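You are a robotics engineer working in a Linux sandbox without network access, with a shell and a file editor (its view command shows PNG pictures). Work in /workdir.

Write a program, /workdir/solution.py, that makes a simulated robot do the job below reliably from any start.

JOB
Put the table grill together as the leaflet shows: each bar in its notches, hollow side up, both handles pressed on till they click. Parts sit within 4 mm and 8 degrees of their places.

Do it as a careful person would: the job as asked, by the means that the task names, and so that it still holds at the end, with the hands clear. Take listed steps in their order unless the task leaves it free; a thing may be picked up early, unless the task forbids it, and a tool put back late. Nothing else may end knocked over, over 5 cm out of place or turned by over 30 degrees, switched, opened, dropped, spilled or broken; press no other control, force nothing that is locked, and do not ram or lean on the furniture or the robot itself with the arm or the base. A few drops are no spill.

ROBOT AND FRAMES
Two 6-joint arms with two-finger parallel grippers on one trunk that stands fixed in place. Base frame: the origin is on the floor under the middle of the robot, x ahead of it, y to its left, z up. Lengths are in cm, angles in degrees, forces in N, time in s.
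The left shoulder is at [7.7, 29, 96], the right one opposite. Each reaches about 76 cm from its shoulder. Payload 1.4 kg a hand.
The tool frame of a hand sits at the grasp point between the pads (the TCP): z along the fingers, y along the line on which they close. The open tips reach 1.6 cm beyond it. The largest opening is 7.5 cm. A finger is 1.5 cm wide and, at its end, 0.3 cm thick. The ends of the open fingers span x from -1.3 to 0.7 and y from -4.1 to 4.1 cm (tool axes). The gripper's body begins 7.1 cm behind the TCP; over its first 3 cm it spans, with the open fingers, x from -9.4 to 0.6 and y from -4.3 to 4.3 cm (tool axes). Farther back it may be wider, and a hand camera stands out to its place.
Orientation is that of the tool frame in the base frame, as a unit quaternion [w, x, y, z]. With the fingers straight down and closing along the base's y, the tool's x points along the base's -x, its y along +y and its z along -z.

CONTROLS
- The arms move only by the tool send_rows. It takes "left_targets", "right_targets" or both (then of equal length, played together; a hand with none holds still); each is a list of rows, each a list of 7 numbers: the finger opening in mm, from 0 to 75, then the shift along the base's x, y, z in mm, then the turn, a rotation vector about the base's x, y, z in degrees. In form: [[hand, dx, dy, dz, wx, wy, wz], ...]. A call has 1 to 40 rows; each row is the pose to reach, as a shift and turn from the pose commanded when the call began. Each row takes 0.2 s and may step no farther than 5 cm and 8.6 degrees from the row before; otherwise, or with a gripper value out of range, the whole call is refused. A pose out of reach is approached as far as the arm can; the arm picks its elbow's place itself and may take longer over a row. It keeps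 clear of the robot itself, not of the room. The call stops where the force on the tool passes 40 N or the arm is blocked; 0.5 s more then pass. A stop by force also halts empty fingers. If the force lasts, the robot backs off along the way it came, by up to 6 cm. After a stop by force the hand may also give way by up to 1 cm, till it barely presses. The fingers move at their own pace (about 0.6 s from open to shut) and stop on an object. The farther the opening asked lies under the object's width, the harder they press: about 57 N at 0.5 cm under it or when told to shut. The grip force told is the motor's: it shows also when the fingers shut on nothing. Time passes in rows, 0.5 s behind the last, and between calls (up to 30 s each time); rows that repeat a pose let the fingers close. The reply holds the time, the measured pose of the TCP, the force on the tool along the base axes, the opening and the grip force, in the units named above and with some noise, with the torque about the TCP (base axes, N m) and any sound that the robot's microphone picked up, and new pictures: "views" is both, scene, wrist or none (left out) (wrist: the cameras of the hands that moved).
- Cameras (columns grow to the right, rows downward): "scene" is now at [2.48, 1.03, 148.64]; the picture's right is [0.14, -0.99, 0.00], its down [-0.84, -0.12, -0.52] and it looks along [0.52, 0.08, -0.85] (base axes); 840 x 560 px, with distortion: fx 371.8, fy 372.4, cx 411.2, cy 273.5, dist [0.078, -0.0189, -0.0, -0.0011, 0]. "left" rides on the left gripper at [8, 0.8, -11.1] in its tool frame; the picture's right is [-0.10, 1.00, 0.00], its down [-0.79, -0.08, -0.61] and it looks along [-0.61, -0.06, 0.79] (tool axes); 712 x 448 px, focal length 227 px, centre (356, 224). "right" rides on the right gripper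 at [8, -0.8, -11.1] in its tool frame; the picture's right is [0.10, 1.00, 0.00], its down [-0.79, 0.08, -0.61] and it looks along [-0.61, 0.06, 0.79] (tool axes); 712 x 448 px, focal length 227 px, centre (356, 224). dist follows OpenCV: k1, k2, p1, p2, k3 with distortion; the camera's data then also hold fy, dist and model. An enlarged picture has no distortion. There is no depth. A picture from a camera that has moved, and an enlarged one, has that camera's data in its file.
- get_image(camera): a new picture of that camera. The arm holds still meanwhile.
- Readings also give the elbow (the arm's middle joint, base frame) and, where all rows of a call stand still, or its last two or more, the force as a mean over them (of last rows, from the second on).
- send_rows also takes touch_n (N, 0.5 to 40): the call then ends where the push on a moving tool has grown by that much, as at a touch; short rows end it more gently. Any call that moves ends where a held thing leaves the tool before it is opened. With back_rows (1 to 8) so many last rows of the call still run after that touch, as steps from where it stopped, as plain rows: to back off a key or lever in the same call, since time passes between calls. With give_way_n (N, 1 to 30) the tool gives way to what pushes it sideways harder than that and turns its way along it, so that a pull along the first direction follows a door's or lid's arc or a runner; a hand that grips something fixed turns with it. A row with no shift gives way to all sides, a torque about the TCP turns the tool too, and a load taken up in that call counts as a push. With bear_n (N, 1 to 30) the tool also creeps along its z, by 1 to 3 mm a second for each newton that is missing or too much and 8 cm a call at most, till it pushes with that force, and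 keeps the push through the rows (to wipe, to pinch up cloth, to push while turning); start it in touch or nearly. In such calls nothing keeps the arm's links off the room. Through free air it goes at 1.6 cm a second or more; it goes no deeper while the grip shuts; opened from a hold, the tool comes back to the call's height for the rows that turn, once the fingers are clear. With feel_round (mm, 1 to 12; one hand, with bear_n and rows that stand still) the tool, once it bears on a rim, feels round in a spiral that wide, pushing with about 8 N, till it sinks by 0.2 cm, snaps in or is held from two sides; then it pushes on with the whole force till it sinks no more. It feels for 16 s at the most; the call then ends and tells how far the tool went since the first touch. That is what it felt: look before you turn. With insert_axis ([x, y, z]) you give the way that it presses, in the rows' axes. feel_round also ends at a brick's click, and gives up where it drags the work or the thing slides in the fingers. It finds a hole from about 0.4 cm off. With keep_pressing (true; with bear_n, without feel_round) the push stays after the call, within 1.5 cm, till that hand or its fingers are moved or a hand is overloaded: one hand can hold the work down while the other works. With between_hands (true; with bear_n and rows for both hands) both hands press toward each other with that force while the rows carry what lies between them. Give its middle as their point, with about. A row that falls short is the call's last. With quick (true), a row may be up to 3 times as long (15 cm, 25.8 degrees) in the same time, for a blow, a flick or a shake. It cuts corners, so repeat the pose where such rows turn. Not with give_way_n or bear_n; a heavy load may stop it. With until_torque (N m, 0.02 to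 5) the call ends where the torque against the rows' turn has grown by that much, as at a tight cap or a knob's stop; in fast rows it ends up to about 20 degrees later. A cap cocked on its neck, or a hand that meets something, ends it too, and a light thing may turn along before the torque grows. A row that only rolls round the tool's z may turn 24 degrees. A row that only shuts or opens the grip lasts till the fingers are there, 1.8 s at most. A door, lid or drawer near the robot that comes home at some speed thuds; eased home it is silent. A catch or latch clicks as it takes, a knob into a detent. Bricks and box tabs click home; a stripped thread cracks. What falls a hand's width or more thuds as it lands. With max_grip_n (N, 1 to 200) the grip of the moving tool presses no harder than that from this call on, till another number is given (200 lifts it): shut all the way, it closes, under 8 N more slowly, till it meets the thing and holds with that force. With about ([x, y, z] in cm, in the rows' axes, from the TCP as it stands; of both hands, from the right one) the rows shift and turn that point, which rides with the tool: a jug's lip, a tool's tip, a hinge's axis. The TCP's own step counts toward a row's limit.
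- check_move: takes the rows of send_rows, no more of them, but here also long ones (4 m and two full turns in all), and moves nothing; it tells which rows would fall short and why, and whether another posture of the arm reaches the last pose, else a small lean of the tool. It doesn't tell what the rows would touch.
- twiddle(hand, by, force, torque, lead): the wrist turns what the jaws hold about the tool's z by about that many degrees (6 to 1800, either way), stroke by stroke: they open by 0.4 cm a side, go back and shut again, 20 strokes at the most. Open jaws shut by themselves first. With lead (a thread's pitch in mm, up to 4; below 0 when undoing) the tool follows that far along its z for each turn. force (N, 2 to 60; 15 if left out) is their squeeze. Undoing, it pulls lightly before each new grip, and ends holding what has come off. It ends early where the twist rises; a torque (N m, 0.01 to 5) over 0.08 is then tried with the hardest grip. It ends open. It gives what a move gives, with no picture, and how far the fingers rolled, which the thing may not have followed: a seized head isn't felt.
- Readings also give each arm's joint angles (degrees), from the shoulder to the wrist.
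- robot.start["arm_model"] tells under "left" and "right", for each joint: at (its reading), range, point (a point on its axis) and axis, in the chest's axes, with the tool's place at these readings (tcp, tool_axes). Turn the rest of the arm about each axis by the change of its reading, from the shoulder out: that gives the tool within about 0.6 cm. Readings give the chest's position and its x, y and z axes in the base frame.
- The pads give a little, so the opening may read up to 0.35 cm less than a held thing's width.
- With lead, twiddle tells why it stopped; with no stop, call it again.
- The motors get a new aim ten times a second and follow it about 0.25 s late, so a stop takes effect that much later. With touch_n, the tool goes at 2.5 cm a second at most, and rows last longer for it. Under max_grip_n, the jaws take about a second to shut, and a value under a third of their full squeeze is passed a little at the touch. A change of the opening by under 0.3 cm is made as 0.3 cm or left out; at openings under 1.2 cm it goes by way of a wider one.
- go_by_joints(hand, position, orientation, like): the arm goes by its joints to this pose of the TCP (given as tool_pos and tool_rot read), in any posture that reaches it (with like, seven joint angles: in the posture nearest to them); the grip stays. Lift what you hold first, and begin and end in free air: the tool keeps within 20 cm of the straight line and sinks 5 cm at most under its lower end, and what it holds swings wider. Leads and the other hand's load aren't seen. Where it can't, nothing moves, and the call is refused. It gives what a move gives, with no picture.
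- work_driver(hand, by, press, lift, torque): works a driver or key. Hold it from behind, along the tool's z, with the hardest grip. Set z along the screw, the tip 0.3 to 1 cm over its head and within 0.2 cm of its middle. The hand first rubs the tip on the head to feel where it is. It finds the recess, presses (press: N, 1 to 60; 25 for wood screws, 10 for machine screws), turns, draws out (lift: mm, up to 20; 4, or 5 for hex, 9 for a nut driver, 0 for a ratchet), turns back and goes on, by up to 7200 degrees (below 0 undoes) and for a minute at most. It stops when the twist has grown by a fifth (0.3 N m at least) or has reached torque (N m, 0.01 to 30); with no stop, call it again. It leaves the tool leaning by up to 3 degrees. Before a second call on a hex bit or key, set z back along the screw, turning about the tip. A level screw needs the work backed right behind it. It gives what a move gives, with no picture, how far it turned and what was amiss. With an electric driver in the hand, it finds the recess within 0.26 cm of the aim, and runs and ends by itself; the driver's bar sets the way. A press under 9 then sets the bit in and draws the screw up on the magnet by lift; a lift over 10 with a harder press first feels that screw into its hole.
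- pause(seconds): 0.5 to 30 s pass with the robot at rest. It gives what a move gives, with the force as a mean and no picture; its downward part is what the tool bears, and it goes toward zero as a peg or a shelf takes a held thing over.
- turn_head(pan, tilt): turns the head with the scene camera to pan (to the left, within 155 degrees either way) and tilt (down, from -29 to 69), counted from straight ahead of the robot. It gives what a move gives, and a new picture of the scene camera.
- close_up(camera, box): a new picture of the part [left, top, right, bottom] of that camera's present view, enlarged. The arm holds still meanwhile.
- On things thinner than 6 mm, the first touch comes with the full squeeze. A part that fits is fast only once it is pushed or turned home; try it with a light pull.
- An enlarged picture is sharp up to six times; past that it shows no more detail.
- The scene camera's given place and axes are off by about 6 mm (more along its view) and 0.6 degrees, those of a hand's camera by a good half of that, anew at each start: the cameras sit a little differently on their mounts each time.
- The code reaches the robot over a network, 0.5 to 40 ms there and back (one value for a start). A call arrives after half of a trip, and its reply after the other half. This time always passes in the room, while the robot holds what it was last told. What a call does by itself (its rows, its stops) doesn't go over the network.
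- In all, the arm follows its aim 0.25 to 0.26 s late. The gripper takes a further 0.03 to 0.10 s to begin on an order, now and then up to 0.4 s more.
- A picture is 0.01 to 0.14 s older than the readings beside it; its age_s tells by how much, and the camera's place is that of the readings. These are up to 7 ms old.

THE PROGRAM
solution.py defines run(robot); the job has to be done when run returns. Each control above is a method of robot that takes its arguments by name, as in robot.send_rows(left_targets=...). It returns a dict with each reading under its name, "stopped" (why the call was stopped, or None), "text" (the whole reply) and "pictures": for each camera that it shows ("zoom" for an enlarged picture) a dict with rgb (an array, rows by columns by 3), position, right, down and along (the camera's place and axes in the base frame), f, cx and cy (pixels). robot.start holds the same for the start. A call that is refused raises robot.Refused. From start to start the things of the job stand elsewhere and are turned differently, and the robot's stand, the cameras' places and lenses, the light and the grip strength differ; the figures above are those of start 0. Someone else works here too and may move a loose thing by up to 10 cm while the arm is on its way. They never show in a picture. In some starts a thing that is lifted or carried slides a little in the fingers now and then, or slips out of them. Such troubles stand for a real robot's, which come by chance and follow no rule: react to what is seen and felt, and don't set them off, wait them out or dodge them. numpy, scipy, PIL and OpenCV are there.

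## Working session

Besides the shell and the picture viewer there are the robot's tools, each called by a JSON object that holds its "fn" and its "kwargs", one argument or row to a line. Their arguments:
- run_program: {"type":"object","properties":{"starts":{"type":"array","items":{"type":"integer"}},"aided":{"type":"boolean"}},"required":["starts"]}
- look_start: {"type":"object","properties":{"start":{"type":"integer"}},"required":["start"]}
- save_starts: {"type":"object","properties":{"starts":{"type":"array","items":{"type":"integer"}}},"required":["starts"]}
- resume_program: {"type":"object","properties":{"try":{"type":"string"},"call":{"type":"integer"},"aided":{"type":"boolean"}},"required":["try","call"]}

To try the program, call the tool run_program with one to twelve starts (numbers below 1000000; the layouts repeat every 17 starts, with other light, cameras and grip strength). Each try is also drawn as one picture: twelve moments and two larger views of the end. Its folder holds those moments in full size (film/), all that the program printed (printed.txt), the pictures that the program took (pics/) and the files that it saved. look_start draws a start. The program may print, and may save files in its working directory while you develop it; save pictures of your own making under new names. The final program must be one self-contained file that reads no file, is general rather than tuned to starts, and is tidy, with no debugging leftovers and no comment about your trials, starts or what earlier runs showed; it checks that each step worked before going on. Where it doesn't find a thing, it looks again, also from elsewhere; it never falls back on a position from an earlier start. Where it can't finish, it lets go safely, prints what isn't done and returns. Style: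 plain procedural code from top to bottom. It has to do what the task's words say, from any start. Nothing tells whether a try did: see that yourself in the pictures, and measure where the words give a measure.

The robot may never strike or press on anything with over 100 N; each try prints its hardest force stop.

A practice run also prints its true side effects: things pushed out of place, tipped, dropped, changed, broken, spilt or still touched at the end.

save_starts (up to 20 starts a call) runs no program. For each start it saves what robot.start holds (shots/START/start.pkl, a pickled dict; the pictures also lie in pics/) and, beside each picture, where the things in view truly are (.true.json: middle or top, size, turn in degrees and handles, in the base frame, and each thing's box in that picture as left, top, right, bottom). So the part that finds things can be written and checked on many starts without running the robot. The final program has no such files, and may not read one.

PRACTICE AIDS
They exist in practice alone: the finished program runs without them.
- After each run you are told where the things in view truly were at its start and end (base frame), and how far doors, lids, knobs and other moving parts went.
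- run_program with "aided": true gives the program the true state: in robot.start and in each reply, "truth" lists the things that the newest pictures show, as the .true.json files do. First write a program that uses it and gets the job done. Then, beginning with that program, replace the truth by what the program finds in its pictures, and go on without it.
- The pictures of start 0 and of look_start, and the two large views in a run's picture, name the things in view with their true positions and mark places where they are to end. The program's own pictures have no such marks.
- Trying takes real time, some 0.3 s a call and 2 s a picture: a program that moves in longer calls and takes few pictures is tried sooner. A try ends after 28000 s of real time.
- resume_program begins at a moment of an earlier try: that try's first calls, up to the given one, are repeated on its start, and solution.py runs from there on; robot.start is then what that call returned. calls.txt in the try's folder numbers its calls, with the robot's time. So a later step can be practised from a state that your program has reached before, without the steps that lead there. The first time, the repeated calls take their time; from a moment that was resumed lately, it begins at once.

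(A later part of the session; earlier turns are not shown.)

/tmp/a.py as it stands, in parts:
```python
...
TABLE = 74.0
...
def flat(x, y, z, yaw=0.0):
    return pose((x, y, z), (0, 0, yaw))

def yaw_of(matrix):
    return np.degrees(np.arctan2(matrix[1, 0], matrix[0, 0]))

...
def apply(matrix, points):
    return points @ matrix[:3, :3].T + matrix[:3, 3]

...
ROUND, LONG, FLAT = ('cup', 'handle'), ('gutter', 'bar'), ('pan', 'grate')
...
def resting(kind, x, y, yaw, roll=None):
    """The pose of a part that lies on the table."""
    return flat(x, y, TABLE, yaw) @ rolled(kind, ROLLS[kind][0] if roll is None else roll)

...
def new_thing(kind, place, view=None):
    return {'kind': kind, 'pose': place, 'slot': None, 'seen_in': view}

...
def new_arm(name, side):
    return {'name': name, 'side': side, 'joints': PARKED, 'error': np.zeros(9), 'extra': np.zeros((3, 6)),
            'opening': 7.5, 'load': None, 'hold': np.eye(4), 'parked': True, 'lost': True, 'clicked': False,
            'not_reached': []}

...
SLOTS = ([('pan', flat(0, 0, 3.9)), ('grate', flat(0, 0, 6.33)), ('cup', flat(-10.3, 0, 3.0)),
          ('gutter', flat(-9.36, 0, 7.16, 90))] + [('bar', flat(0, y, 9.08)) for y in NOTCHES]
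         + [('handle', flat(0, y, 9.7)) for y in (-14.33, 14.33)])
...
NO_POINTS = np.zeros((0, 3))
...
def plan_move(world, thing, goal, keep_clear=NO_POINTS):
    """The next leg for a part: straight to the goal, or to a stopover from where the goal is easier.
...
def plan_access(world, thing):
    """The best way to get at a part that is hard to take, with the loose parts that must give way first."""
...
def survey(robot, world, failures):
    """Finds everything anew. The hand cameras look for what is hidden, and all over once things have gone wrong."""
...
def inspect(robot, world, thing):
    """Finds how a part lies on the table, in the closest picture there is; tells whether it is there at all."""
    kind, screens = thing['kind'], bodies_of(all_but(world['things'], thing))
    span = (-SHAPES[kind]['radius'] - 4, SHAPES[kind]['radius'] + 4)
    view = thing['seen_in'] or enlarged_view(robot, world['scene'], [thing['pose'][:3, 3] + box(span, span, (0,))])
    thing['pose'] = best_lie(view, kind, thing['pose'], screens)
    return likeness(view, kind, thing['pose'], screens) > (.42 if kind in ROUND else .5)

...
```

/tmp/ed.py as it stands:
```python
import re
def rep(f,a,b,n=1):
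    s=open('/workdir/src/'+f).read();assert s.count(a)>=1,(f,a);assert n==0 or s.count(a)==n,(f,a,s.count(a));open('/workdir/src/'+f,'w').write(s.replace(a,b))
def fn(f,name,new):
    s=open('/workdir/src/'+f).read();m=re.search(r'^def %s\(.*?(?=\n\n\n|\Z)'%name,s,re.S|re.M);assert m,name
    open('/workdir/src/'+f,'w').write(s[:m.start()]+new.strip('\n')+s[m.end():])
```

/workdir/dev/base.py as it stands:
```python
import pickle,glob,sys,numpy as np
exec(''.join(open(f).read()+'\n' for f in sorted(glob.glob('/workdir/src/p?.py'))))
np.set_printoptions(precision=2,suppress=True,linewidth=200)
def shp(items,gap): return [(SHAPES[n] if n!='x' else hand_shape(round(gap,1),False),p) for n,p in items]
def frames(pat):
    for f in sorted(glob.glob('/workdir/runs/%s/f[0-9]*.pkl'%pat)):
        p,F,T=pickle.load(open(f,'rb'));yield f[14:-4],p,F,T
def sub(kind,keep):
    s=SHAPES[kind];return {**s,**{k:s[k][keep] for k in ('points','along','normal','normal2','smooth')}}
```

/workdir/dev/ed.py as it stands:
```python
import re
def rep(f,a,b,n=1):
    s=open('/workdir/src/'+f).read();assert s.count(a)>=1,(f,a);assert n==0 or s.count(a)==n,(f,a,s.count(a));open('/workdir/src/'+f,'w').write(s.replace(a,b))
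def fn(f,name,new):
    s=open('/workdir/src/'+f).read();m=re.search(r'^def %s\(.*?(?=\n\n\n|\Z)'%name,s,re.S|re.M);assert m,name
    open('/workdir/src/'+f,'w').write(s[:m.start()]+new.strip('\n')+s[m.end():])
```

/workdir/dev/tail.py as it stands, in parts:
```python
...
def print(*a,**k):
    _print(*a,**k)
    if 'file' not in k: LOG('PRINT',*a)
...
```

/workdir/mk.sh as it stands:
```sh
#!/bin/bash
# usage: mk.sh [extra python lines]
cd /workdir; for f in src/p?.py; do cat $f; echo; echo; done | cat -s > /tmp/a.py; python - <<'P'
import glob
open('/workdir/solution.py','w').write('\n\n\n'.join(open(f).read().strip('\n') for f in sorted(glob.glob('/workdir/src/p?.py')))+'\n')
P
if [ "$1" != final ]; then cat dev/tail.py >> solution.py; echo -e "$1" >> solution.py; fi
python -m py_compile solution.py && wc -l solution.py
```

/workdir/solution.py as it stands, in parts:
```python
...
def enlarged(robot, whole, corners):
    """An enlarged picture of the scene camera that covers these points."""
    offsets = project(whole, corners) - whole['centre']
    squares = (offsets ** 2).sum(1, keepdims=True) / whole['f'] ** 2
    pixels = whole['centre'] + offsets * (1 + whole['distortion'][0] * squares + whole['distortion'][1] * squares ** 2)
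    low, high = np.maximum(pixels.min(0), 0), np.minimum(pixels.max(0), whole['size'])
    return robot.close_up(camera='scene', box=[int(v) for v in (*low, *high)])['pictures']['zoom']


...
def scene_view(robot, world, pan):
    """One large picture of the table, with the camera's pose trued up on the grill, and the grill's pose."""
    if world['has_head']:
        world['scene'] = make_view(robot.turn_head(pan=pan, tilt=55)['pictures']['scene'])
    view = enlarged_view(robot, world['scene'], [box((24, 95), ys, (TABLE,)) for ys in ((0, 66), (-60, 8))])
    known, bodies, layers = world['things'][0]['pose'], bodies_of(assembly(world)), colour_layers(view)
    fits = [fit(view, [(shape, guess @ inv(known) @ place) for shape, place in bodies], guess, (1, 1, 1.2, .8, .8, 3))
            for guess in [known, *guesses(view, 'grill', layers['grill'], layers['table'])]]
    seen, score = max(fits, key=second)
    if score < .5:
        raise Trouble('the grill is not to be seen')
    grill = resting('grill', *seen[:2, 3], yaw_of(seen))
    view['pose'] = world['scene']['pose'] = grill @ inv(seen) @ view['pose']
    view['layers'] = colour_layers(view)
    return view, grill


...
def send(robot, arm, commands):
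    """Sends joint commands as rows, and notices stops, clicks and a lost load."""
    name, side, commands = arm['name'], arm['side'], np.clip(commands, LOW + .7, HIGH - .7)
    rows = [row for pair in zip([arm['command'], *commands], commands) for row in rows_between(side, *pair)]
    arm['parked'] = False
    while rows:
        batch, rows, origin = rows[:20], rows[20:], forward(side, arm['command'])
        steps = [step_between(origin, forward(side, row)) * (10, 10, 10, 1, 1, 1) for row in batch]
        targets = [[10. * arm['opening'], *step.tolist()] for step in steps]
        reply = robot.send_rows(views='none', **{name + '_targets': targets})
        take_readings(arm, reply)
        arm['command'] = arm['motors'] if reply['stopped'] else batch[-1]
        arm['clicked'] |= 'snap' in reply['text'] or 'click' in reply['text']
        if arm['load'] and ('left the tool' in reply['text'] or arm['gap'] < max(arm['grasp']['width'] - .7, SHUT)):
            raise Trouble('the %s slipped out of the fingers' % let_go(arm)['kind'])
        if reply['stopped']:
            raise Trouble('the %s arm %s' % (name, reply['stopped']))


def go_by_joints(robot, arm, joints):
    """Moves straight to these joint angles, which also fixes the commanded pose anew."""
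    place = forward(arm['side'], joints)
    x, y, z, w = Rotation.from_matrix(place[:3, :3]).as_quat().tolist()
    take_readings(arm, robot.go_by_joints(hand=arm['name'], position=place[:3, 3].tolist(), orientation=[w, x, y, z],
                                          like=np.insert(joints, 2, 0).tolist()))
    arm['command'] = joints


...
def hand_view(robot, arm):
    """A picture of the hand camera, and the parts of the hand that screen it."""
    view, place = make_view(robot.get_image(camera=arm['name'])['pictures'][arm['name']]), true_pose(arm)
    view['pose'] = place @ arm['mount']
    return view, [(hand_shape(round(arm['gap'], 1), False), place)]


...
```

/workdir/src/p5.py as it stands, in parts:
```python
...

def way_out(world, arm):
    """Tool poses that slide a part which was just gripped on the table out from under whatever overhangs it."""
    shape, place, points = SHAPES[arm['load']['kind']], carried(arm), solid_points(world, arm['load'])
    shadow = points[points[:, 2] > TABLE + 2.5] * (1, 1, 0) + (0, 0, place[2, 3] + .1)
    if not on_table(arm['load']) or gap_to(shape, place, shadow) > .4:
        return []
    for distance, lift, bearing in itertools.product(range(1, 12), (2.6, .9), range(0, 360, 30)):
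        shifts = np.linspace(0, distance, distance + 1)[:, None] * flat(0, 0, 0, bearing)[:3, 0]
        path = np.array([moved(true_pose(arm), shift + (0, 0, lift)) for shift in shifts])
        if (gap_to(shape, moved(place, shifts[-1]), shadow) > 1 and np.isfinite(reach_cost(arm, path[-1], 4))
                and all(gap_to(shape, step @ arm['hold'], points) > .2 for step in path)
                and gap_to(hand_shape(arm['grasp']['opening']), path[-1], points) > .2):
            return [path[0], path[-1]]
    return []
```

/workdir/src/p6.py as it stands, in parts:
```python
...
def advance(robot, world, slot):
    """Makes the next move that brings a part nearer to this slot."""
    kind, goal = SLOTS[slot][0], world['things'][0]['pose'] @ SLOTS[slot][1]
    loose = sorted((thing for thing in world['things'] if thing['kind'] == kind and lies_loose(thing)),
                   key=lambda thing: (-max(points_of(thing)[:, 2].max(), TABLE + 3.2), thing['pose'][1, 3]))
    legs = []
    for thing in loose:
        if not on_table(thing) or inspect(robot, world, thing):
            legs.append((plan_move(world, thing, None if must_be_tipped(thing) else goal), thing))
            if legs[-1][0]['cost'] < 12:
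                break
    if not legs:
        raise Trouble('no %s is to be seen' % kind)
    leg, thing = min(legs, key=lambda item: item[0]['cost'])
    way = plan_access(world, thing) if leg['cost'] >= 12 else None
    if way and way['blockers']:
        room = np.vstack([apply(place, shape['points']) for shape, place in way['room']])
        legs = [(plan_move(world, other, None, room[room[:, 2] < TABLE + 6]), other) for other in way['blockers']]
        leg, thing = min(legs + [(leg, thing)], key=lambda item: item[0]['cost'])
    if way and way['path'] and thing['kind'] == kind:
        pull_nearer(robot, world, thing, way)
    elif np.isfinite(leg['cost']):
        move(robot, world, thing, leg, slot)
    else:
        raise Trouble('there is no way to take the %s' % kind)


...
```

View /workdir/runs/055_start116/film.png

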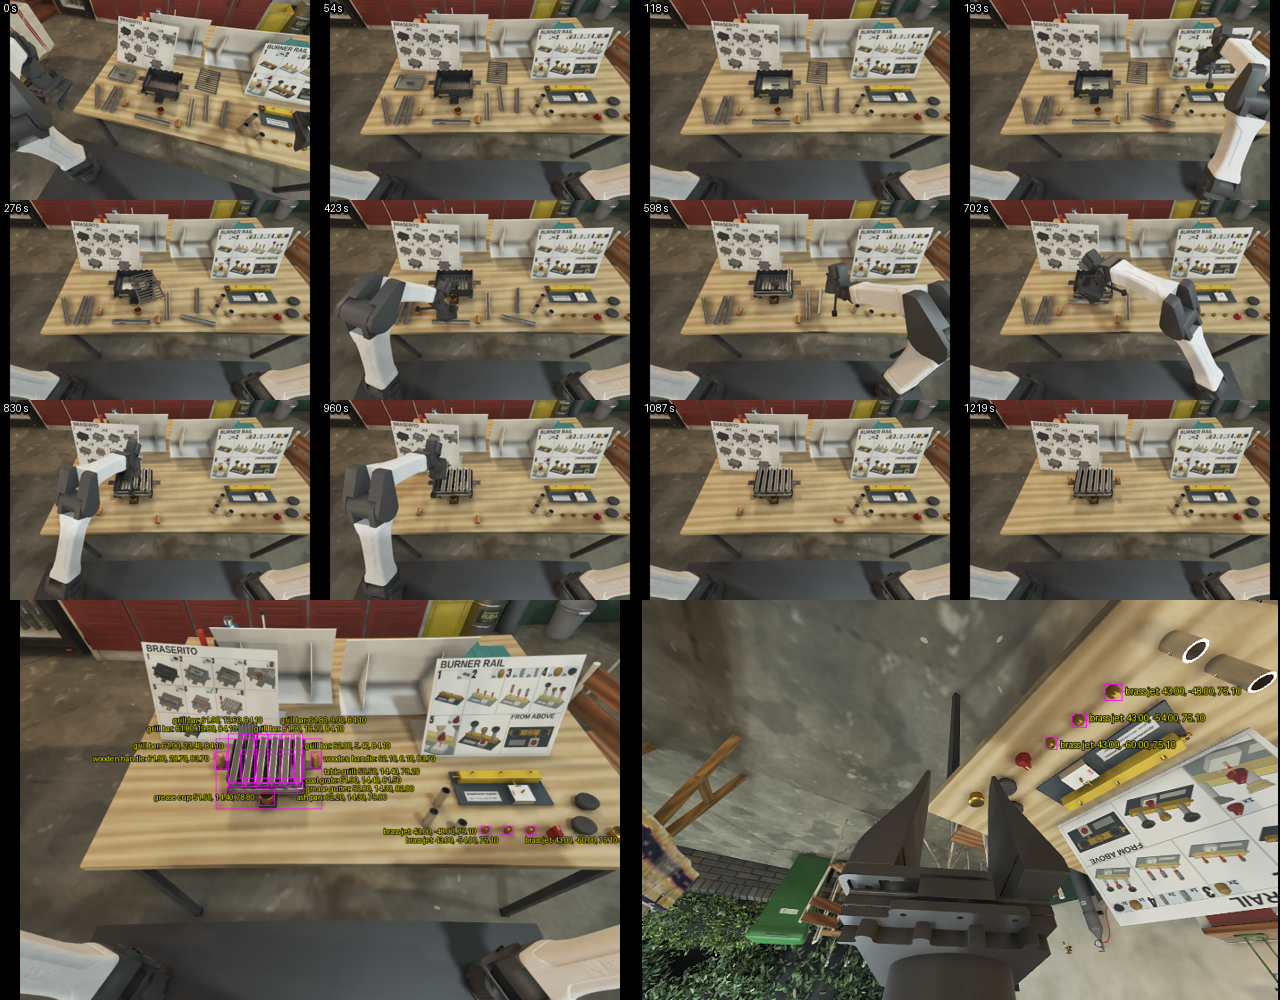

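{"fn": "run_program", "kwargs": {
  "starts": [119,121,122,123,124,125,126]
}}

```text
start 119: the program ran to its end; ended at 892 s after 454 calls; force stops 0; side effects: none; picture: runs/056_start119/film.png
truly, at the start (base frame, cm): table grill middle [55.8, 4.5, 79.2], turned -89.0 degrees; ash pan middle [64.8, 32.4, 75.1], turned -94.0 degrees; coal grate middle [67.1, -30.3, 75.1], turned 149.0 degrees; grease cup middle [39.5, -35.7, 75.8], turned -177.0 degrees; grease gutter middle [33.0, 4.3, 74.8], turned -88.0 degrees; grill bar middle [41.5, 24.5, 75.0], turned -90.0 degrees; grill bar middle [41.2, 29.9, 75.0], turned -95.0 degrees; grill bar middle [42.1, 41.7, 75.0], turned -127.0 degrees; grill bar middle [41.1, -15.0, 75.0], turned -89.0 degrees; grill bar middle [41.3, -22.3, 75.0], turned -78.0 degrees; grill bar middle [41.1, -2.6, 75.0], turned -9.0 degrees; wooden handle middle [32.5, 18.7, 75.5], turned -87.0 degrees; wooden handle middle [39.5, 12.1, 75.5], turned 17.0 degrees; long mixer tube middle [40.0, -42.0, 77.7], turned -90.0 degrees; long mixer tube middle [47.0, -47.0, 77.7], turned -90.0 degrees; short mixer tube middle [38.0, -50.0, 76.5], turned -90.0 degrees
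truly, at the end (base frame, cm): table grill middle [55.8, 4.5, 79.2], turned -89.0 degrees; ash pan middle [58.3, 4.5, 79.0], turned -89.0 degrees; coal grate middle [58.3, 4.5, 81.5], turned -90.0 degrees; grease cup middle [47.9, 4.3, 78.8], turned -106.0 degrees; grease gutter middle [48.9, 4.5, 82.0], turned -89.0 degrees; grill bar middle [58.1, 6.3, 84.1], turned -89.0 degrees; grill bar middle [58.0, 9.9, 84.1], turned -89.0 degrees; grill bar middle [57.9, 13.5, 84.1], turned -89.0 degrees; grill bar middle [58.1, -0.9, 84.1], turned -89.0 degrees; grill bar middle [58.1, -4.5, 84.1], turned -89.0 degrees; grill bar middle [58.0, 2.7, 84.1], turned -89.0 degrees; wooden handle middle [58.1, 18.8, 83.7], turned 130.0 degrees; wooden handle middle [58.4, -9.8, 83.7], turned -89.0 degrees; brass jet middle [38.0, -58.0, 75.1], turned -90.0 degrees; brass jet middle [38.0, -64.0, 75.1], turned -90.0 degrees; short mixer tube middle [38.0, -50.0, 76.5], turned -90.0 degrees
the bar is no longer where it was

start 121: the program ran to its end; ended at 1008 s after 517 calls; force stops 0; side effects: none; picture: runs/056_start121/film.png
truly, at the start (base frame, cm): table grill middle [63.4, 4.5, 79.2], turned -91.0 degrees; ash pan middle [66.0, 37.4, 75.1], turned -75.0 degrees; coal grate middle [77.0, -26.0, 75.1], turned 119.0 degrees; grease cup middle [45.5, -6.2, 75.8], turned -111.0 degrees; grease gutter middle [39.1, -0.1, 74.8], turned -87.0 degrees; grill bar middle [44.9, 24.9, 75.0], turned -96.0 degrees; grill bar middle [46.5, 29.5, 75.0], turned -90.0 degrees; grill bar middle [49.5, 42.1, 75.0], turned -25.0 degrees; grill bar middle [46.3, -14.6, 75.0], turned -90.0 degrees; grill bar middle [53.8, -23.0, 75.0], turned -77.0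 degrees; grill bar middle [48.8, -35.3, 75.0], turned -90.0 degrees; wooden handle middle [38.6, 35.1, 75.5], turned -180.0 degrees; wooden handle middle [45.6, 2.9, 75.5], turned -57.0 degrees; short mixer tube middle [43.0, -50.0, 76.5], turned -90.0 degrees; long mixer tube middle [45.0, -42.0, 77.7], turned -90.0 degrees; brass jet middle [43.0, -58.0, 75.1], turned -90.0 degrees
truly, at the end (base frame, cm): table grill middle [63.4, 4.5, 79.2], turned -91.0 degrees; ash pan middle [65.9, 4.5, 79.0], turned -91.0 degrees; coal grate middle [65.8, 4.4, 81.5], turned 90.0 degrees; grease cup middle [55.6, 4.7, 78.8], turned -85.0 degrees; grease gutter middle [56.4, 4.9, 82.0], turned -91.0 degrees; grill bar middle [65.7, 6.3, 84.1], turned -91.0 degrees; grill bar middle [65.7, 9.9, 84.1], turned -91.0 degrees; grill bar middle [65.7, 13.5, 84.1], turned -91.0 degrees; grill bar middle [65.7, 2.7, 84.1], turned -91.0 degrees; grill bar middle [65.6, -0.9, 84.1], turned -91.0 degrees; grill bar middle [65.5, -4.5, 84.1], turned -91.0 degrees; wooden handle middle [66.0, 18.8, 83.7], turned 130.0 degrees; wooden handle middle [65.7, -9.8, 83.7], turned -118.0 degrees; brass jet middle [43.0, -58.0, 75.1], turned -90.0 degrees; brass jet middle [43.0, -64.0, 75.1], turned -90.0 degrees; short mixer tube middle [43.0, -50.0, 76.5], turned -90.0 degrees

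start 122: the program ran to its end; ended at 900 s after 464 calls; force stops 0; side effects: none; picture: runs/056_start122/film.png
truly, at the start (base frame, cm): table grill middle [60.0, -5.0, 79.2], turned -90.0 degrees; ash pan middle [66.7, 25.1, 75.1], turned -91.0 degrees; coal grate middle [69.5, -39.3, 75.1], turned -124.0 degrees; grease cup middle [43.7, -15.5, 75.8], turned -47.0 degrees; grease gutter middle [37.7, -8.2, 74.8], turned -92.0 degrees; grill bar middle [48.4, 14.7, 75.0], turned -91.0 degrees; grill bar middle [46.0, 21.6, 75.0], turned -79.0 degrees; grill bar middle [48.2, 33.4, 75.0], turned -122.0 degrees; grill bar middle [44.3, -24.2, 75.0], turned -87.0 degrees; grill bar middle [44.2, -29.5, 75.0], turned -86.0 degrees; grill bar middle [45.8, -37.5, 75.0], turned -102.0 degrees; wooden handle middle [44.3, 8.2, 75.5], turned -150.0 degrees; wooden handle middle [43.6, -2.6, 75.5], turned 82.0 degrees; long mixer tube middle [45.0, -52.0, 77.7], turned -90.0 degrees
truly, at the end (base frame, cm): table grill middle [60.0, -5.0, 79.2], turned -90.0 degrees; ash pan middle [62.5, -5.0, 79.0], turned -90.0 degrees; coal grate middle [62.6, -5.1, 81.5], turned -90.0 degrees; grease cup middle [52.1, -5.0, 78.8], turned -99.0 degrees; grease gutter middle [53.2, -5.3, 82.0], turned -90.0 degrees; grill bar middle [62.3, -3.2, 84.1], turned -90.0 degrees; grill bar middle [62.3, 0.4, 84.1], turned -90.0 degrees; grill bar middle [62.3, 4.0, 84.1], turned -90.0 degrees; grill bar middle [62.4, -6.8, 84.1], turned -90.0 degrees; grill bar middle [62.3, -10.4, 84.1], turned -90.0 degrees; grill bar middle [62.3, -14.0, 84.1], turned -90.0 degrees; wooden handle middle [62.5, 9.3, 83.7], turned 132.0 degrees; wooden handle middle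 [62.5, -19.3, 83.7], turned -100.0 degrees; short mixer tube middle [43.0, -60.0, 76.5], turned -90.0 degrees; long mixer tube middle [45.0, -52.0, 77.7], turned -90.0 degrees; brass jet middle [43.0, -68.0, 75.1], turned -90.0 degrees
the cup is no longer where it was

start 123: the program ran to its end; ended at 911 s after 471 calls; force stops 0; side effects: none; picture: runs/056_start123/film.png
truly, at the start (base frame, cm): table grill middle [60.1, 15.0, 79.2], turned -87.0 degrees; ash pan middle [66.2, 51.2, 75.1], turned -102.0 degrees; coal grate middle [74.1, -18.7, 75.1], turned -157.0 degrees; grease cup middle [44.8, 3.4, 75.8], turned 11.0 degrees; grease gutter middle [37.7, 11.2, 74.8], turned -82.0 degrees; grill bar middle [49.9, 35.2, 75.0], turned -93.0 degrees; grill bar middle [44.5, 42.5, 75.0], turned -84.0 degrees; grill bar middle [43.7, 49.0, 75.0], turned 84.0 degrees; grill bar middle [45.4, -5.1, 75.0], turned -95.0 degrees; grill bar middle [46.2, -10.5, 75.0], turned -97.0 degrees; grill bar middle [46.8, -22.1, 75.0], turned 125.0 degrees; wooden handle middle [41.2, 26.6, 75.5], turned 120.0 degrees; wooden handle middle [36.2, 34.5, 75.5], turned 80.0 degrees; short mixer tube middle [43.0, -40.0, 76.5], turned -90.0 degrees; long mixer tube middle [45.0, -32.0, 77.7], turned -90.0 degrees; brass jet middle [43.0, -48.0, 75.1], turned -90.0 degrees
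truly, at the end (base frame, cm): table grill middle [60.1, 15.0, 79.2], turned -87.0 degrees; ash pan middle [62.6, 15.1, 79.0], turned -87.0 degrees; coal grate middle [62.5, 15.2, 81.5], turned -87.0 degrees; grease cup middle [52.2, 14.6, 78.8], turned 42.0 degrees; grease gutter middle [53.2, 14.6, 82.0], turned -87.0 degrees; grill bar middle [62.3, 16.9, 84.1], turned -87.0 degrees; grill bar middle [62.2, 20.5, 84.1], turned -87.0 degrees; grill bar middle [62.1, 24.1, 84.1], turned 93.0 degrees; grill bar middle [62.8, 9.7, 84.1], turned -87.0 degrees; grill bar middle [62.9, 6.2, 84.1], turned -87.0 degrees; grill bar middle [62.5, 13.3, 84.1], turned 93.0 degrees; wooden handle middle [63.4, 0.9, 83.7], turned -155.0 degrees; wooden handle middle [61.8, 29.4, 83.7], turned 134.0 degrees; brass jet middle [43.0, -60.0, 75.1], turned -90.0 degrees; brass jet middle [43.0, -54.0, 75.1], turned -90.0 degrees; brass jet middle [43.0, -48.0, 75.1], turned -90.0 degrees
the left arm stopped in row 14 (left hand): the arm was blocked; the commanded pose is now the measured one

start 124: the program ran to its end; ended at 1083 s after 560 calls; force stops 0; side effects: none; picture: runs/056_start124/film.png
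truly, at the start (base frame, cm): table grill middle [61.5, -0.8, 79.2], turned -89.0 degrees; ash pan middle [65.7, 32.8, 75.1], turned 84.0 degrees; coal grate middle [77.8, -32.0, 75.1], turned -116.0 degrees; grease cup middle [45.7, -30.1, 75.8], turned -177.0 degrees; grease gutter middle [36.5, -1.2, 74.8], turned -89.0 degrees; grill bar middle [45.7, 20.6, 75.0], turned -92.0 degrees; grill bar middle [47.5, 25.8, 75.0], turned -94.0 degrees; grill bar middle [44.5, 32.9, 75.0], turned 101.0 degrees; grill bar middle [46.8, -20.2, 75.0], turned -90.0 degrees; grill bar middle [47.7, -24.1, 75.0], turned -88.0 degrees; grill bar middle [56.7, -39.6, 75.0], turned -159.0 degrees; wooden handle middle [44.6, 4.2, 75.5], turned -19.0 degrees; wooden handle middle [45.5, -5.5, 75.5], turned -116.0 degrees; long mixer tube middle [45.0, -47.0, 77.7], turned -90.0 degrees; short mixer tube middle [43.0, -55.0, 76.5], turned -90.0 degrees; brass jet middle [43.0, -63.0, 75.1], turned -90.0 degrees
truly, at the end (base frame, cm): table grill middle [61.5, -0.8, 79.2], turned -89.0 degrees; ash pan middle [63.9, -0.7, 79.0], turned 90.0 degrees; coal grate middle [63.9, -0.8, 81.5], turned -90.0 degrees; grease cup middle [53.6, -1.0, 78.8], turned -112.0 degrees; grease gutter middle [54.6, -1.0, 82.0], turned -89.0 degrees; grill bar middle [63.7, 1.0, 84.1], turned -89.0 degrees; grill bar middle [63.7, 4.6, 84.1], turned -89.0 degrees; grill bar middle [63.6, 8.2, 84.1], turned 91.0 degrees; grill bar middle [63.7, -2.6, 84.1], turned -89.0 degrees; grill bar middle [63.8, -6.2, 84.1], turned -89.0 degrees; grill bar middle [63.8, -9.8, 84.1], turned -89.0 degrees; wooden handle middle [63.7, 13.5, 83.7], turned 102.0 degrees; wooden handle middle [64.1, -15.1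, 83.7], turned -141.0 degrees; short mixer tube middle [43.0, -55.0, 76.5], turned -90.0 degrees; brass jet middle [43.0, -63.0, 75.1], turned -90.0 degrees; long mixer tube middle [45.0, -47.0, 77.7], turned -90.0 degrees
the grate does not sit as it should

start 125: the program ran to its end; ended at 559 s after 193 calls; force stops 0; side effects: none; picture: runs/056_start125/film.png
truly, at the start (base frame, cm): table grill middle [58.3, 0.2, 79.2], turned -93.0 degrees; ash pan middle [63.7, 27.8, 75.1], turned -91.0 degrees; coal grate middle [78.3, -31.7, 75.1], turned 117.0 degrees; grease cup middle [60.5, -27.8, 75.8], turned 170.0 degrees; grease gutter middle [36.0, 1.9, 74.8], turned -89.0 degrees; grill bar middle [46.5, 19.5, 75.0], turned -90.0 degrees; grill bar middle [46.3, 24.5, 75.0], turned -89.0 degrees; grill bar middle [53.4, 40.8, 75.0], turned 80.0 degrees; grill bar middle [47.7, -19.9, 75.0], turned -96.0 degrees; grill bar middle [46.5, -24.5, 75.0], turned -90.0 degrees; grill bar middle [42.5, -36.6, 75.0], turned -124.0 degrees; wooden handle middle [42.5, -13.3, 75.5], turned 52.0 degrees; wooden handle middle [41.7, 13.5, 75.5], turned 169.0 degrees; long mixer tube middle [45.0, -47.0, 77.7], turned -90.0 degrees; short mixer tube middle [43.0, -55.0, 76.5], turned -90.0 degrees; brass jet middle [43.0, -63.0, 75.1], turned -90.0 degrees
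truly, at the end (base frame, cm): table grill middle [58.3, 0.2, 79.2], turned -93.0 degrees; ash pan middle [63.9, 21.9, 75.1], turned -91.0 degrees; coal grate middle [78.3, -31.7, 75.1], turned 117.0 degrees; grease cup middle [60.5, -27.8, 75.8], turned 170.0 degrees; grease gutter middle [36.0, 1.9, 74.8], turned -89.0 degrees; grill bar middle [46.2, 17.5, 75.0], turned 93.0 degrees; grill bar middle [48.9, 35.2, 75.0], turned -90.0 degrees; grill bar middle [53.4, 40.8, 75.0], turned 80.0 degrees; grill bar middle [47.7, -19.9, 75.0], turned -96.0 degrees; grill bar middle [46.5, -24.5, 75.0], turned -90.0 degrees; grill bar middle [42.5, -36.6, 75.0], turned -124.0 degrees; wooden handle middle [42.5, -13.3, 75.5], turned 52.0 degrees; wooden handle middle [41.7, 13.5, 75.5], turned 169.0 degrees; short mixer tube middle [43.0, -55.0, 76.5], turned -90.0 degrees; brass jet middle [43.0, -63.0, 75.1], turned -90.0 degrees; brass jet middle [43.0, -69.0, 75.1], turned -90.0 degrees
the pan is no longer where it was
the bar slipped out of the fingers
there is no way to take the pan
there is no way to take the pan
there is no way to take the pan
there is no way to take the pan
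there is no way to take the pan
there is no way to take the pan
not done: the pan of step 1 is not in its place
not done: the grate of step 2 is not in its place
not done: the cup of step 3 is not in its place
not done: the gutter of step 4 is not in its place
not done: the bar of step 5 is not in its place
not done: the bar of step 6 is not in its place
not done: the bar of step 7 is not in its place
not done: the bar of step 8 is not in its place
not done: the bar of step 9 is not in its place
not done: the bar of step 10 is not in its place
not done: the handle of step 11 is not in its place
not done: the handle of step 12 is not in its place

start 126: the program ran to its end; ended at 1011 s after 509 calls; force stops 0; side effects: none; picture: runs/056_start126/film.png
truly, at the start (base frame, cm): table grill middle [55.0, -5.0, 79.2], turned -90.0 degrees; ash pan middle [60.7, 23.8, 75.1], turned -90.0 degrees; coal grate middle [70.7, -40.5, 75.1], turned 163.0 degrees; grease cup middle [32.1, -21.3, 75.8], turned -99.0 degrees; grease gutter middle [34.0, -4.4, 74.8], turned -78.0 degrees; grill bar middle [39.5, 15.7, 75.0], turned -90.0 degrees; grill bar middle [39.6, 21.8, 75.0], turned -84.0 degrees; grill bar middle [37.2, 33.4, 75.0], turned -134.0 degrees; grill bar middle [47.3, -25.0, 75.0], turned -90.0 degrees; grill bar middle [47.2, -43.7, 75.0], turned 91.0 degrees; grill bar middle [42.6, -34.7, 75.0], turned -100.0 degrees; wooden handle middle [35.1, 9.6, 75.5], turned -4.0 degrees; wooden handle middle [41.4, -3.3, 75.5], turned 176.0 degrees; long mixer tube middle [40.0, -52.0, 77.7], turned -90.0 degrees; long mixer tube middle [47.0, -57.0, 77.7], turned -90.0 degrees; short mixer tube middle [38.0, -60.0, 76.5], turned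 -90.0 degrees
truly, at the end (base frame, cm): table grill middle [55.0, -5.0, 79.2], turned -90.0 degrees; ash pan middle [57.5, -5.0, 79.0], turned -90.0 degrees; coal grate middle [57.4, -5.1, 81.5], turned 90.0 degrees; grease cup middle [47.2, -5.1, 78.8], turned 176.0 degrees; grease gutter middle [48.2, -5.1, 82.0], turned -89.0 degrees; grill bar middle [57.3, -3.2, 84.1], turned -90.0 degrees; grill bar middle [57.3, 0.4, 84.1], turned -90.0 degrees; grill bar middle [57.4, 4.0, 84.1], turned -90.0 degrees; grill bar middle [57.3, -6.8, 84.1], turned -90.0 degrees; grill bar middle [57.3, -14.0, 84.1], turned 90.0 degrees; grill bar middle [57.3, -10.4, 84.1], turned -90.0 degrees; wooden handle middle [57.5, 9.3, 83.7], turned 96.0 degrees; wooden handle middle [57.5, -19.3, 83.7], turned -121.0 degrees; short mixer tube middle [38.0, -60.0, 76.5], turned -90.0 degrees; long mixer tube middle [40.0, -52.0, 77.7], turned -90.0 degrees; brass jet middle [38.0, -68.0, 75.1], turned -90.0 degrees
the left arm stopped in row 16 (left hand): the arm was blocked (hand on something outside); the commanded pose is now the measured one
the handle does not sit as it should
```

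View /workdir/runs/056_start125/film.png

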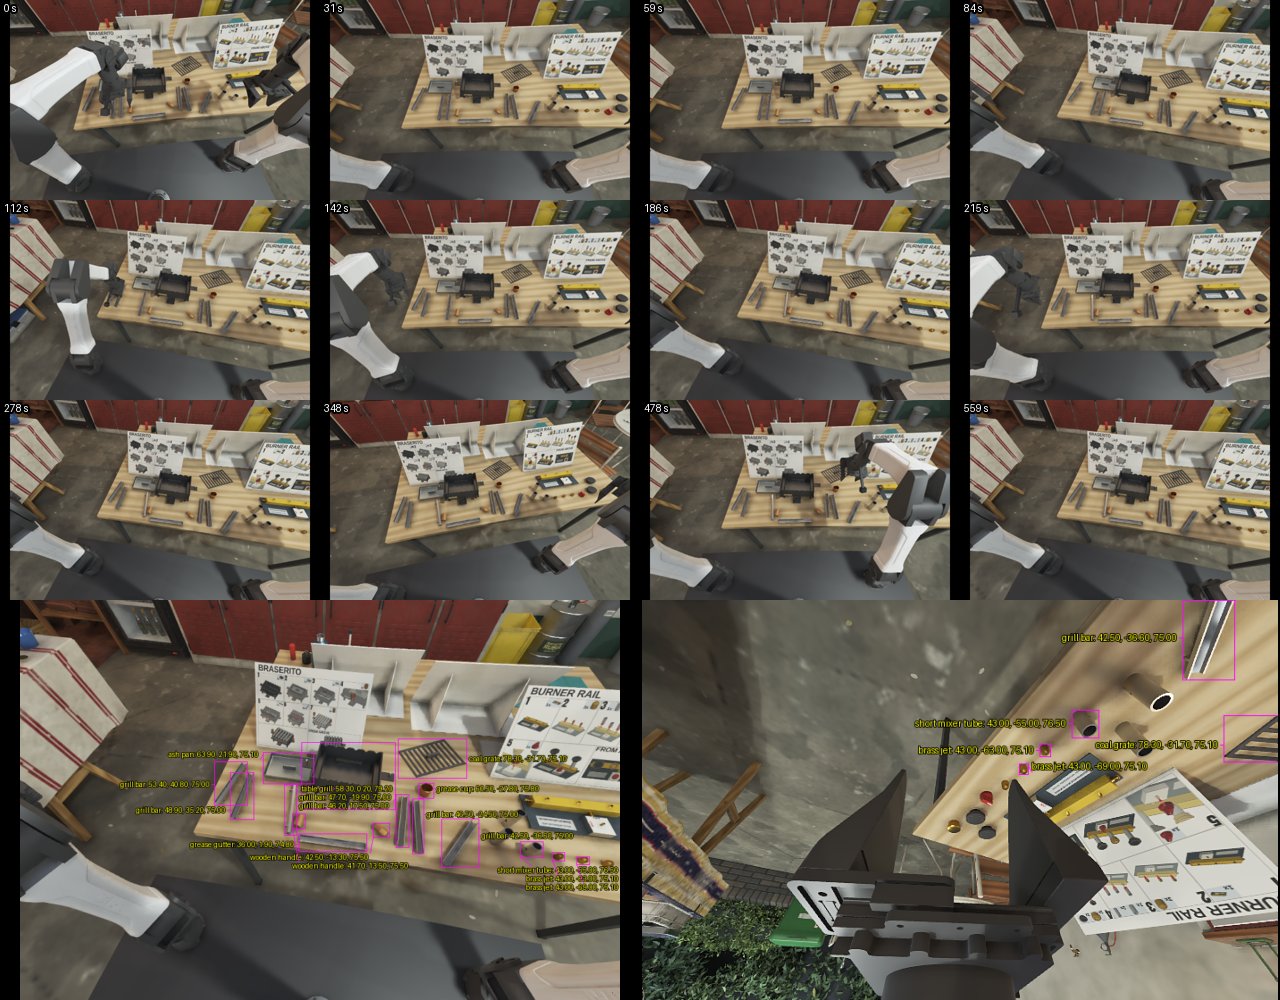

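```bash
cd /workdir; cp solution.py final_055.py; sed -n 1,135p runs/056_start125/calls.txt | cut -c1-60 | sed 's/ s / /; s/send_rows/S/; s/go_by_joints/J/; s/close_up/z/; s/get_image/IMG/; s/turn_head/HEAD/' | awk '{printf "%s | ", $0} NR%12==0{print ""}'; echo; ls runs/056_start125/pics | grep -v json | head -62 | tr '\n' ' '
```

```text
1 1.9 J | 2 2.6 J | 3 3.6 J | 4 4.4 J | 5 5.4 HEAD | 6 5.5 z | 7 5.5 z | 8 16.6 S | 9 20.9 S | 10 20.9 IMG | 11 26.0 S | 12 30.3 S | 
13 31.0 J | 14 35.7 S | 15 39.8 S | 16 39.8 IMG | 17 45.0 S | 18 49.4 S | 19 50.1 J | 20 50.8 J | 21 51.5 J | 22 52.5 HEAD | 23 52.6 z | 24 52.6 z | 
25 59.1 z | 26 64.3 S | 27 67.4 S | 28 67.4 IMG | 29 72.7 S | 30 76.0 S | 31 76.7 J | 32 77.4 J | 33 78.6 HEAD | 34 78.6 z | 35 78.6 z | 36 84.0 z | 
37 92.7 S | 38 96.2 S | 39 96.2 IMG | 40 98.8 S | 41 98.8 IMG | 42 101.1 S | 43 102.8 S | 44 104.2 S | 45 105.5 S | 46 107.4 S | 47 107.5 IMG | 48 111.7 S | 
49 113.5 S | 50 114.8 S | 51 116.9 S | 52 118.2 S | 53 120.3 S | 54 124.9 S | 55 127.6 S | 56 128.4 J | 57 129.1 J | 58 130.2 HEAD | 59 130.3 z | 60 130.3 z | 
61 135.3 z | 62 142.2 S | 63 146.3 S | 64 146.3 IMG | 65 149.0 S | 66 149.0 IMG | 67 151.0 S | 68 152.7 S | 69 154.1 S | 70 155.2 S | 71 157.1 S | 72 157.1 IMG | 
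73 161.4 S | 74 166.1 S | 75 169.6 S | 76 170.4 J | 77 171.1 J | 78 172.2 HEAD | 79 172.2 z | 80 172.3 z | 81 185.5 z | 82 187.4 J | 83 188.1 J | 84 189.3 HEAD | 
85 189.4 z | 86 189.4 z | 87 200.3 z | 88 202.2 J | 89 202.9 J | 90 204.1 HEAD | 91 204.1 z | 92 204.2 z | 93 215.0 S | 94 217.8 S | 95 217.8 IMG | 96 225.9 S | 
97 225.9 IMG | 98 234.4 S | 99 237.2 S | 100 237.2 IMG | 101 245.3 S | 102 245.3 IMG | 103 262.6 S | 104 265.3 S | 105 266.1 J | 106 270.7 S | 107 273.4 S | 108 274.1 J | 
109 275.8 J | 110 276.5 J | 111 277.6 HEAD | 112 277.7 z | 113 277.7 z | 114 288.6 S | 115 291.3 S | 116 291.3 IMG | 117 298.2 S | 118 298.2 IMG | 119 306.1 S | 120 308.8 S | 
121 308.8 IMG | 122 316.4 S | 123 316.5 IMG | 124 332.5 S | 125 335.3 S | 126 336.0 J | 127 340.7 S | 128 343.5 S | 129 344.2 J | 130 345.7 J | 131 346.4 J | 132 347.6 HEAD | 
133 347.7 z | 134 347.7 z | 135 356.9 S | 
000_left.png 000_right.png 000_scene.png 005_scene.png 006_zoom.png 007_zoom.png 011_left.png 020_right.png 028_scene.png 029_zoom.png 030_zoom.png 031_zoom.png 036_left.png 042_scene.png 043_zoom.png 044_zoom.png 045_zoom.png 050_left.png 053_left.png 060_left.png 074_scene.png 075_zoom.png 076_zoom.png 077_zoom.png 081_left.png 083_left.png 090_left.png 098_scene.png 099_zoom.png 100_zoom.png 101_zoom.png 105_scene.png 106_zoom.png 107_zoom.png 108_zoom.png 112_scene.png 113_zoom.png 114_zoom.png 118_left.png 120_left.png 124_right.png 126_right.png 137_scene.png 138_zoom.png 139_zoom.png 142_left.png 145_left.png 148_right.png 151_right.png 161_scene.png 162_zoom.png 163_zoom.png 166_left.png 169_left.png 172_right.png 174_right.png 182_zoom.png 185_scene.png 186_zoom.png 187_zoom.png 190_left.png 192_left.png 
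```

```bash
cd /workdir; cat > dev/m125.py <<'P'
exec(open('/workdir/dev/base.py').read())
import json,time
def load(n):
    d=json.load(open('/workdir/runs/056_start125/pics/%s.json'%n));d['rgb']=cv2.imread('/workdir/runs/056_start125/pics/%s.png'%n)[:,:,::-1];return d
def _desc(T):
    y,l,p=Rotation.from_matrix(T[:3,:3]).as_euler('ZXY',degrees=True);return '(%.1f %.1f %.1f y%d t%d l%d)'%(*T[:3,3],round(y),round(180-p%360),round(l))
def _roll(P): return np.degrees(np.arctan2(P[2,1],P[2,2]))
n=int(sys.argv[1])
class R:
    seq=['%03d_zoom'%(n+k) for k in (1,2,3)]
    def turn_head(s,**k): return {'pictures':{'scene':load('%03d_scene'%n)}}
    def close_up(s,**k): return {'pictures':{'zoom':load(s.seq.pop(0))}}
world={'arms':[new_arm('left',1),new_arm('right',-1)],'things':[new_thing('grill',flat(60,0,TABLE))],'obstacles':NO_POINTS,'scene':None,'has_head':True,'anchored':True}
r=R();survey(r,world,1)
t=[t for t in world['things'] if t['kind']=='pan'][0];print(inspect(r,world,t))
print(' '.join('%s(%.1f,%.1f,%.0f r%.0f)'%(t['kind'][:3],*t['pose'][:2,3],yaw_of(t['pose']),_roll(t['pose'])) for t in world['things']))
pickle.dump({**world,'scene':None},open('/workdir/dev/w125_%d.pkl'%n,'wb'))
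L=plan_move(world,t,world['things'][0]['pose']@SLOTS[0][1]);print('direct',L['cost'])
w=plan_access(world,t);print('access',w and (w['cost'],[_desc(x) for x in w['path']],[(b['kind'],b['pose'][:2,3]) for b in w['blockers']]))
if w and w['blockers']:
    room=np.vstack([apply(place,shape['points']) for shape,place in w['room']])
    for o in w['blockers']: print(o['kind'],plan_move(world,o,None,room[room[:,2]<TABLE+6])['cost'])
P
(python dev/m125.py 42 > /tmp/a42 2>&1 &  python dev/m125.py 98 > /tmp/a98 2>&1; wait); cat /tmp/a42 /tmp/a98
```

```text
True
gri(61.8,-0.3,-3 r0) gra(79.5,-32.0,28 r-0) han(42.6,13.1,79 r89) pan(64.9,21.6,-1 r-0) bar(48.7,-20.3,174 r-0) bar(43.7,-37.1,146 r0) cup(61.6,-28.2,3 r-0) han(43.6,-13.7,-38 r89) bar(54.1,40.5,170 r0) bar(47.6,-25.0,0 r0) bar(47.3,19.1,0 r0) bar(47.1,24.1,1 r-0) gut(47.7,19.6,1 r0)
direct inf
access (np.float64(1.4112755993161847), ['(62.1 22.0 75.5 y-8 t26 l0)', '(60.1 22.3 75.5 y-8 t26 l0)', '(58.1 22.6 75.5 y-8 t26 l0)', '(56.1 22.9 75.5 y-8 t26 l0)'], [('bar', array([47.31, 19.11])), ('bar', array([47.08, 24.13])), ('gutter', array([47.74, 19.62]))])
bar 6.205660317428872
bar 0.35364777832931116
gutter 10.946429939934841
True
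gri(61.8,-0.3,-3 r0) gra(79.5,-32.0,28 r-0) han(42.6,13.1,79 r89) pan(64.9,21.6,-1 r-0) gut(36.9,1.5,91 r-0) bar(43.7,-37.1,146 r0) cup(61.6,-28.2,1 r0) bar(54.1,40.5,170 r0) bar(47.6,-25.0,0 r0) han(43.6,-13.7,-38 r89) bar(48.8,-20.3,174 r-0) bar(49.7,34.8,-0 r-0) bar(46.9,18.2,7 r90)
direct inf
access (np.float64(1.4151247663531898), ['(62.0 22.0 75.5 y-8 t26 l0)', '(60.1 22.3 75.5 y-8 t26 l0)', '(58.1 22.6 75.5 y-8 t26 l0)', '(56.1 22.9 75.5 y-8 t26 l0)'], [('bar', array([46.94, 18.21]))])
bar inf
```

```bash
cd /workdir; python - <<'P'
exec(open('/workdir/dev/ed.py').read())
rep('p5.py','''def way_out(world, arm):''','''def clearing_moves(world, way, keep_clear=NO_POINTS):
    """Legs, each with its part, that clear this way; if its blockers are hard to take too, also the ways to them."""
    room = np.vstack([apply(place, shape['points']) for shape, place in way['room']])
    room = np.vstack([keep_clear, room[room[:, 2] < TABLE + 6]])
    legs = [(plan_move(world, other, None, room), other) for other in way['blockers']]
    if not len(keep_clear) and all(leg['cost'] >= 30 for leg, _ in legs):
        for inner in filter(None, [plan_access(world, other) for other in way['blockers']]):
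            legs += clearing_moves(world, inner, room)
    return legs


def way_out(world, arm):''')
rep('p6.py','''    if way and way['blockers']:
        room = np.vstack([apply(place, shape['points']) for shape, place in way['room']])
        legs = [(plan_move(world, other, None, room[room[:, 2] < TABLE + 6]), other) for other in way['blockers']]
        leg, thing = min(legs + [(leg, thing)], key=lambda item: item[0]['cost'])
''','''    if way:
        leg, thing = min(clearing_moves(world, way) + [(leg, thing)], key=lambda item: item[0]['cost'])
''')
P
cat > dev/k4.py <<'P'
exec(open('/workdir/dev/base.py').read())
import time
world=pickle.load(open('/workdir/dev/w125_98.pkl','rb'))
def _desc(T):
    y,l,p=Rotation.from_matrix(T[:3,:3]).as_euler('ZXY',degrees=True);return '(%.1f %.1f %.1f y%d t%d l%d)'%(*T[:3,3],round(y),round(180-p%360),round(l))
t=[t for t in world['things'] if t['kind']=='pan'][0]
for i in range(4):
    t0=time.time();w=plan_access(world,t);legs=clearing_moves(world,w)
    print(i,'%.0fs'%(time.time()-t0),[(o['kind'],round(L['cost'],1)) for L,o in legs])
    if not legs: break
    L,o=min(legs,key=lambda x:x[0]['cost'])
    if not np.isfinite(L['cost']): break
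    print('  ',o['kind'],L['arm']['name'],_desc(L['take']),_desc(L['leave']))
    P=L['leave']@inv(L['grasp']['pose']);o['pose']=P if o['kind'] in ROUND else resting(o['kind'],*P[:2,3],yaw_of(P))
P
python dev/k4.py
```

```text
0 2s [('bar', inf), ('handle', np.float64(4.9))]
   handle right (42.5 12.5 76.0 y79 t32 l0) (54.4 -33.0 76.0 y0 t32 l0)
1 1s [('bar', np.float64(1.8))]
   bar left (39.8 16.3 76.0 y7 t0 l0) (47.1 13.7 75.9 y90 t0 l-62)
2 1s []
```

```bash
cd /workdir; python - <<'P'
exec(open('/workdir/dev/ed.py').read())
rep('p5.py','def clearing_moves(world, way, keep_clear=NO_POINTS):','def clearing_moves(world, way, keep_clear=NO_POINTS, deeper=True):')
rep('p5.py',"if not len(keep_clear) and all(","if deeper and all(")
rep('p5.py',"legs += clearing_moves(world, inner, room)","legs += clearing_moves(world, inner, room, False)")
P
python dev/k4.py | head -3; awk 'length>120' src/*.py; ./mk.sh; echo "SLOTS=SLOTS[:1]" >> solution.py; python -m py_compile solution.py && echo ok; sed -n 78p runs/056_start125/calls.txt
```

```text
0 2s [('bar', inf), ('handle', np.float64(4.9))]
   handle right (42.5 12.5 76.0 y79 t32 l0) (54.4 -33.0 76.0 y0 t32 l0)
1 1s [('bar', np.float64(1.8))]
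1779 solution.py
ok
78 172.2 s turn_head
```

{"fn": "resume_program", "kwargs": {
  "try": "056_start125",
  "call": 78
}}

```text
start 125: the program ran to its end; ended at 475 s after 131 calls; force stops 0; side effects: none; picture: runs/057_start125/film.png
truly, at the start (base frame, cm): table grill middle [58.3, 0.2, 79.2], turned -93.0 degrees; ash pan middle [63.7, 27.8, 75.1], turned -91.0 degrees; coal grate middle [78.3, -31.7, 75.1], turned 117.0 degrees; grease cup middle [60.5, -27.8, 75.8], turned 170.0 degrees; grease gutter middle [36.0, 1.9, 74.8], turned -89.0 degrees; grill bar middle [46.5, 19.5, 75.0], turned -90.0 degrees; grill bar middle [46.3, 24.5, 75.0], turned -89.0 degrees; grill bar middle [53.4, 40.8, 75.0], turned 80.0 degrees; grill bar middle [47.7, -19.9, 75.0], turned -96.0 degrees; grill bar middle [46.5, -24.5, 75.0], turned -90.0 degrees; grill bar middle [42.5, -36.6, 75.0], turned -124.0 degrees; wooden handle middle [42.5, -13.3, 75.5], turned 52.0 degrees; wooden handle middle [41.7, 13.5, 75.5], turned 169.0 degrees; long mixer tube middle [45.0, -47.0, 77.7], turned -90.0 degrees; short mixer tube middle [43.0, -55.0, 76.5], turned -90.0 degrees; brass jet middle [43.0, -63.0, 75.1], turned -90.0 degrees
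truly, at the end (base frame, cm): table grill middle [58.3, 0.2, 79.2], turned -93.0 degrees; ash pan middle [60.8, 0.0, 79.0], turned -93.0 degrees; coal grate middle [78.3, -31.7, 75.1], turned 117.0 degrees; grease cup middle [60.5, -27.8, 75.8], turned 170.0 degrees; grease gutter middle [36.0, 1.9, 74.8], turned -89.0 degrees; grill bar middle [46.7, 21.7, 75.0], turned -2.0 degrees; grill bar middle [48.9, 35.5, 75.0], turned -88.0 degrees; grill bar middle [53.4, 40.8, 75.0], turned 80.0 degrees; grill bar middle [47.7, -19.9, 75.0], turned -96.0 degrees; grill bar middle [46.5, -24.5, 75.0], turned -90.0 degrees; grill bar middle [42.5, -36.6, 75.0], turned -124.0 degrees; wooden handle middle [42.5, -13.3, 75.5], turned 52.0 degrees; wooden handle middle [54.6, -32.2, 75.5], turned 10.0 degrees; short mixer tube middle [43.0, -55.0, 76.5], turned -90.0 degrees; brass jet middle [43.0, -63.0, 75.1], turned -90.0 degrees; brass jet middle [43.0, -69.0, 75.1], turned -90.0 degrees
```

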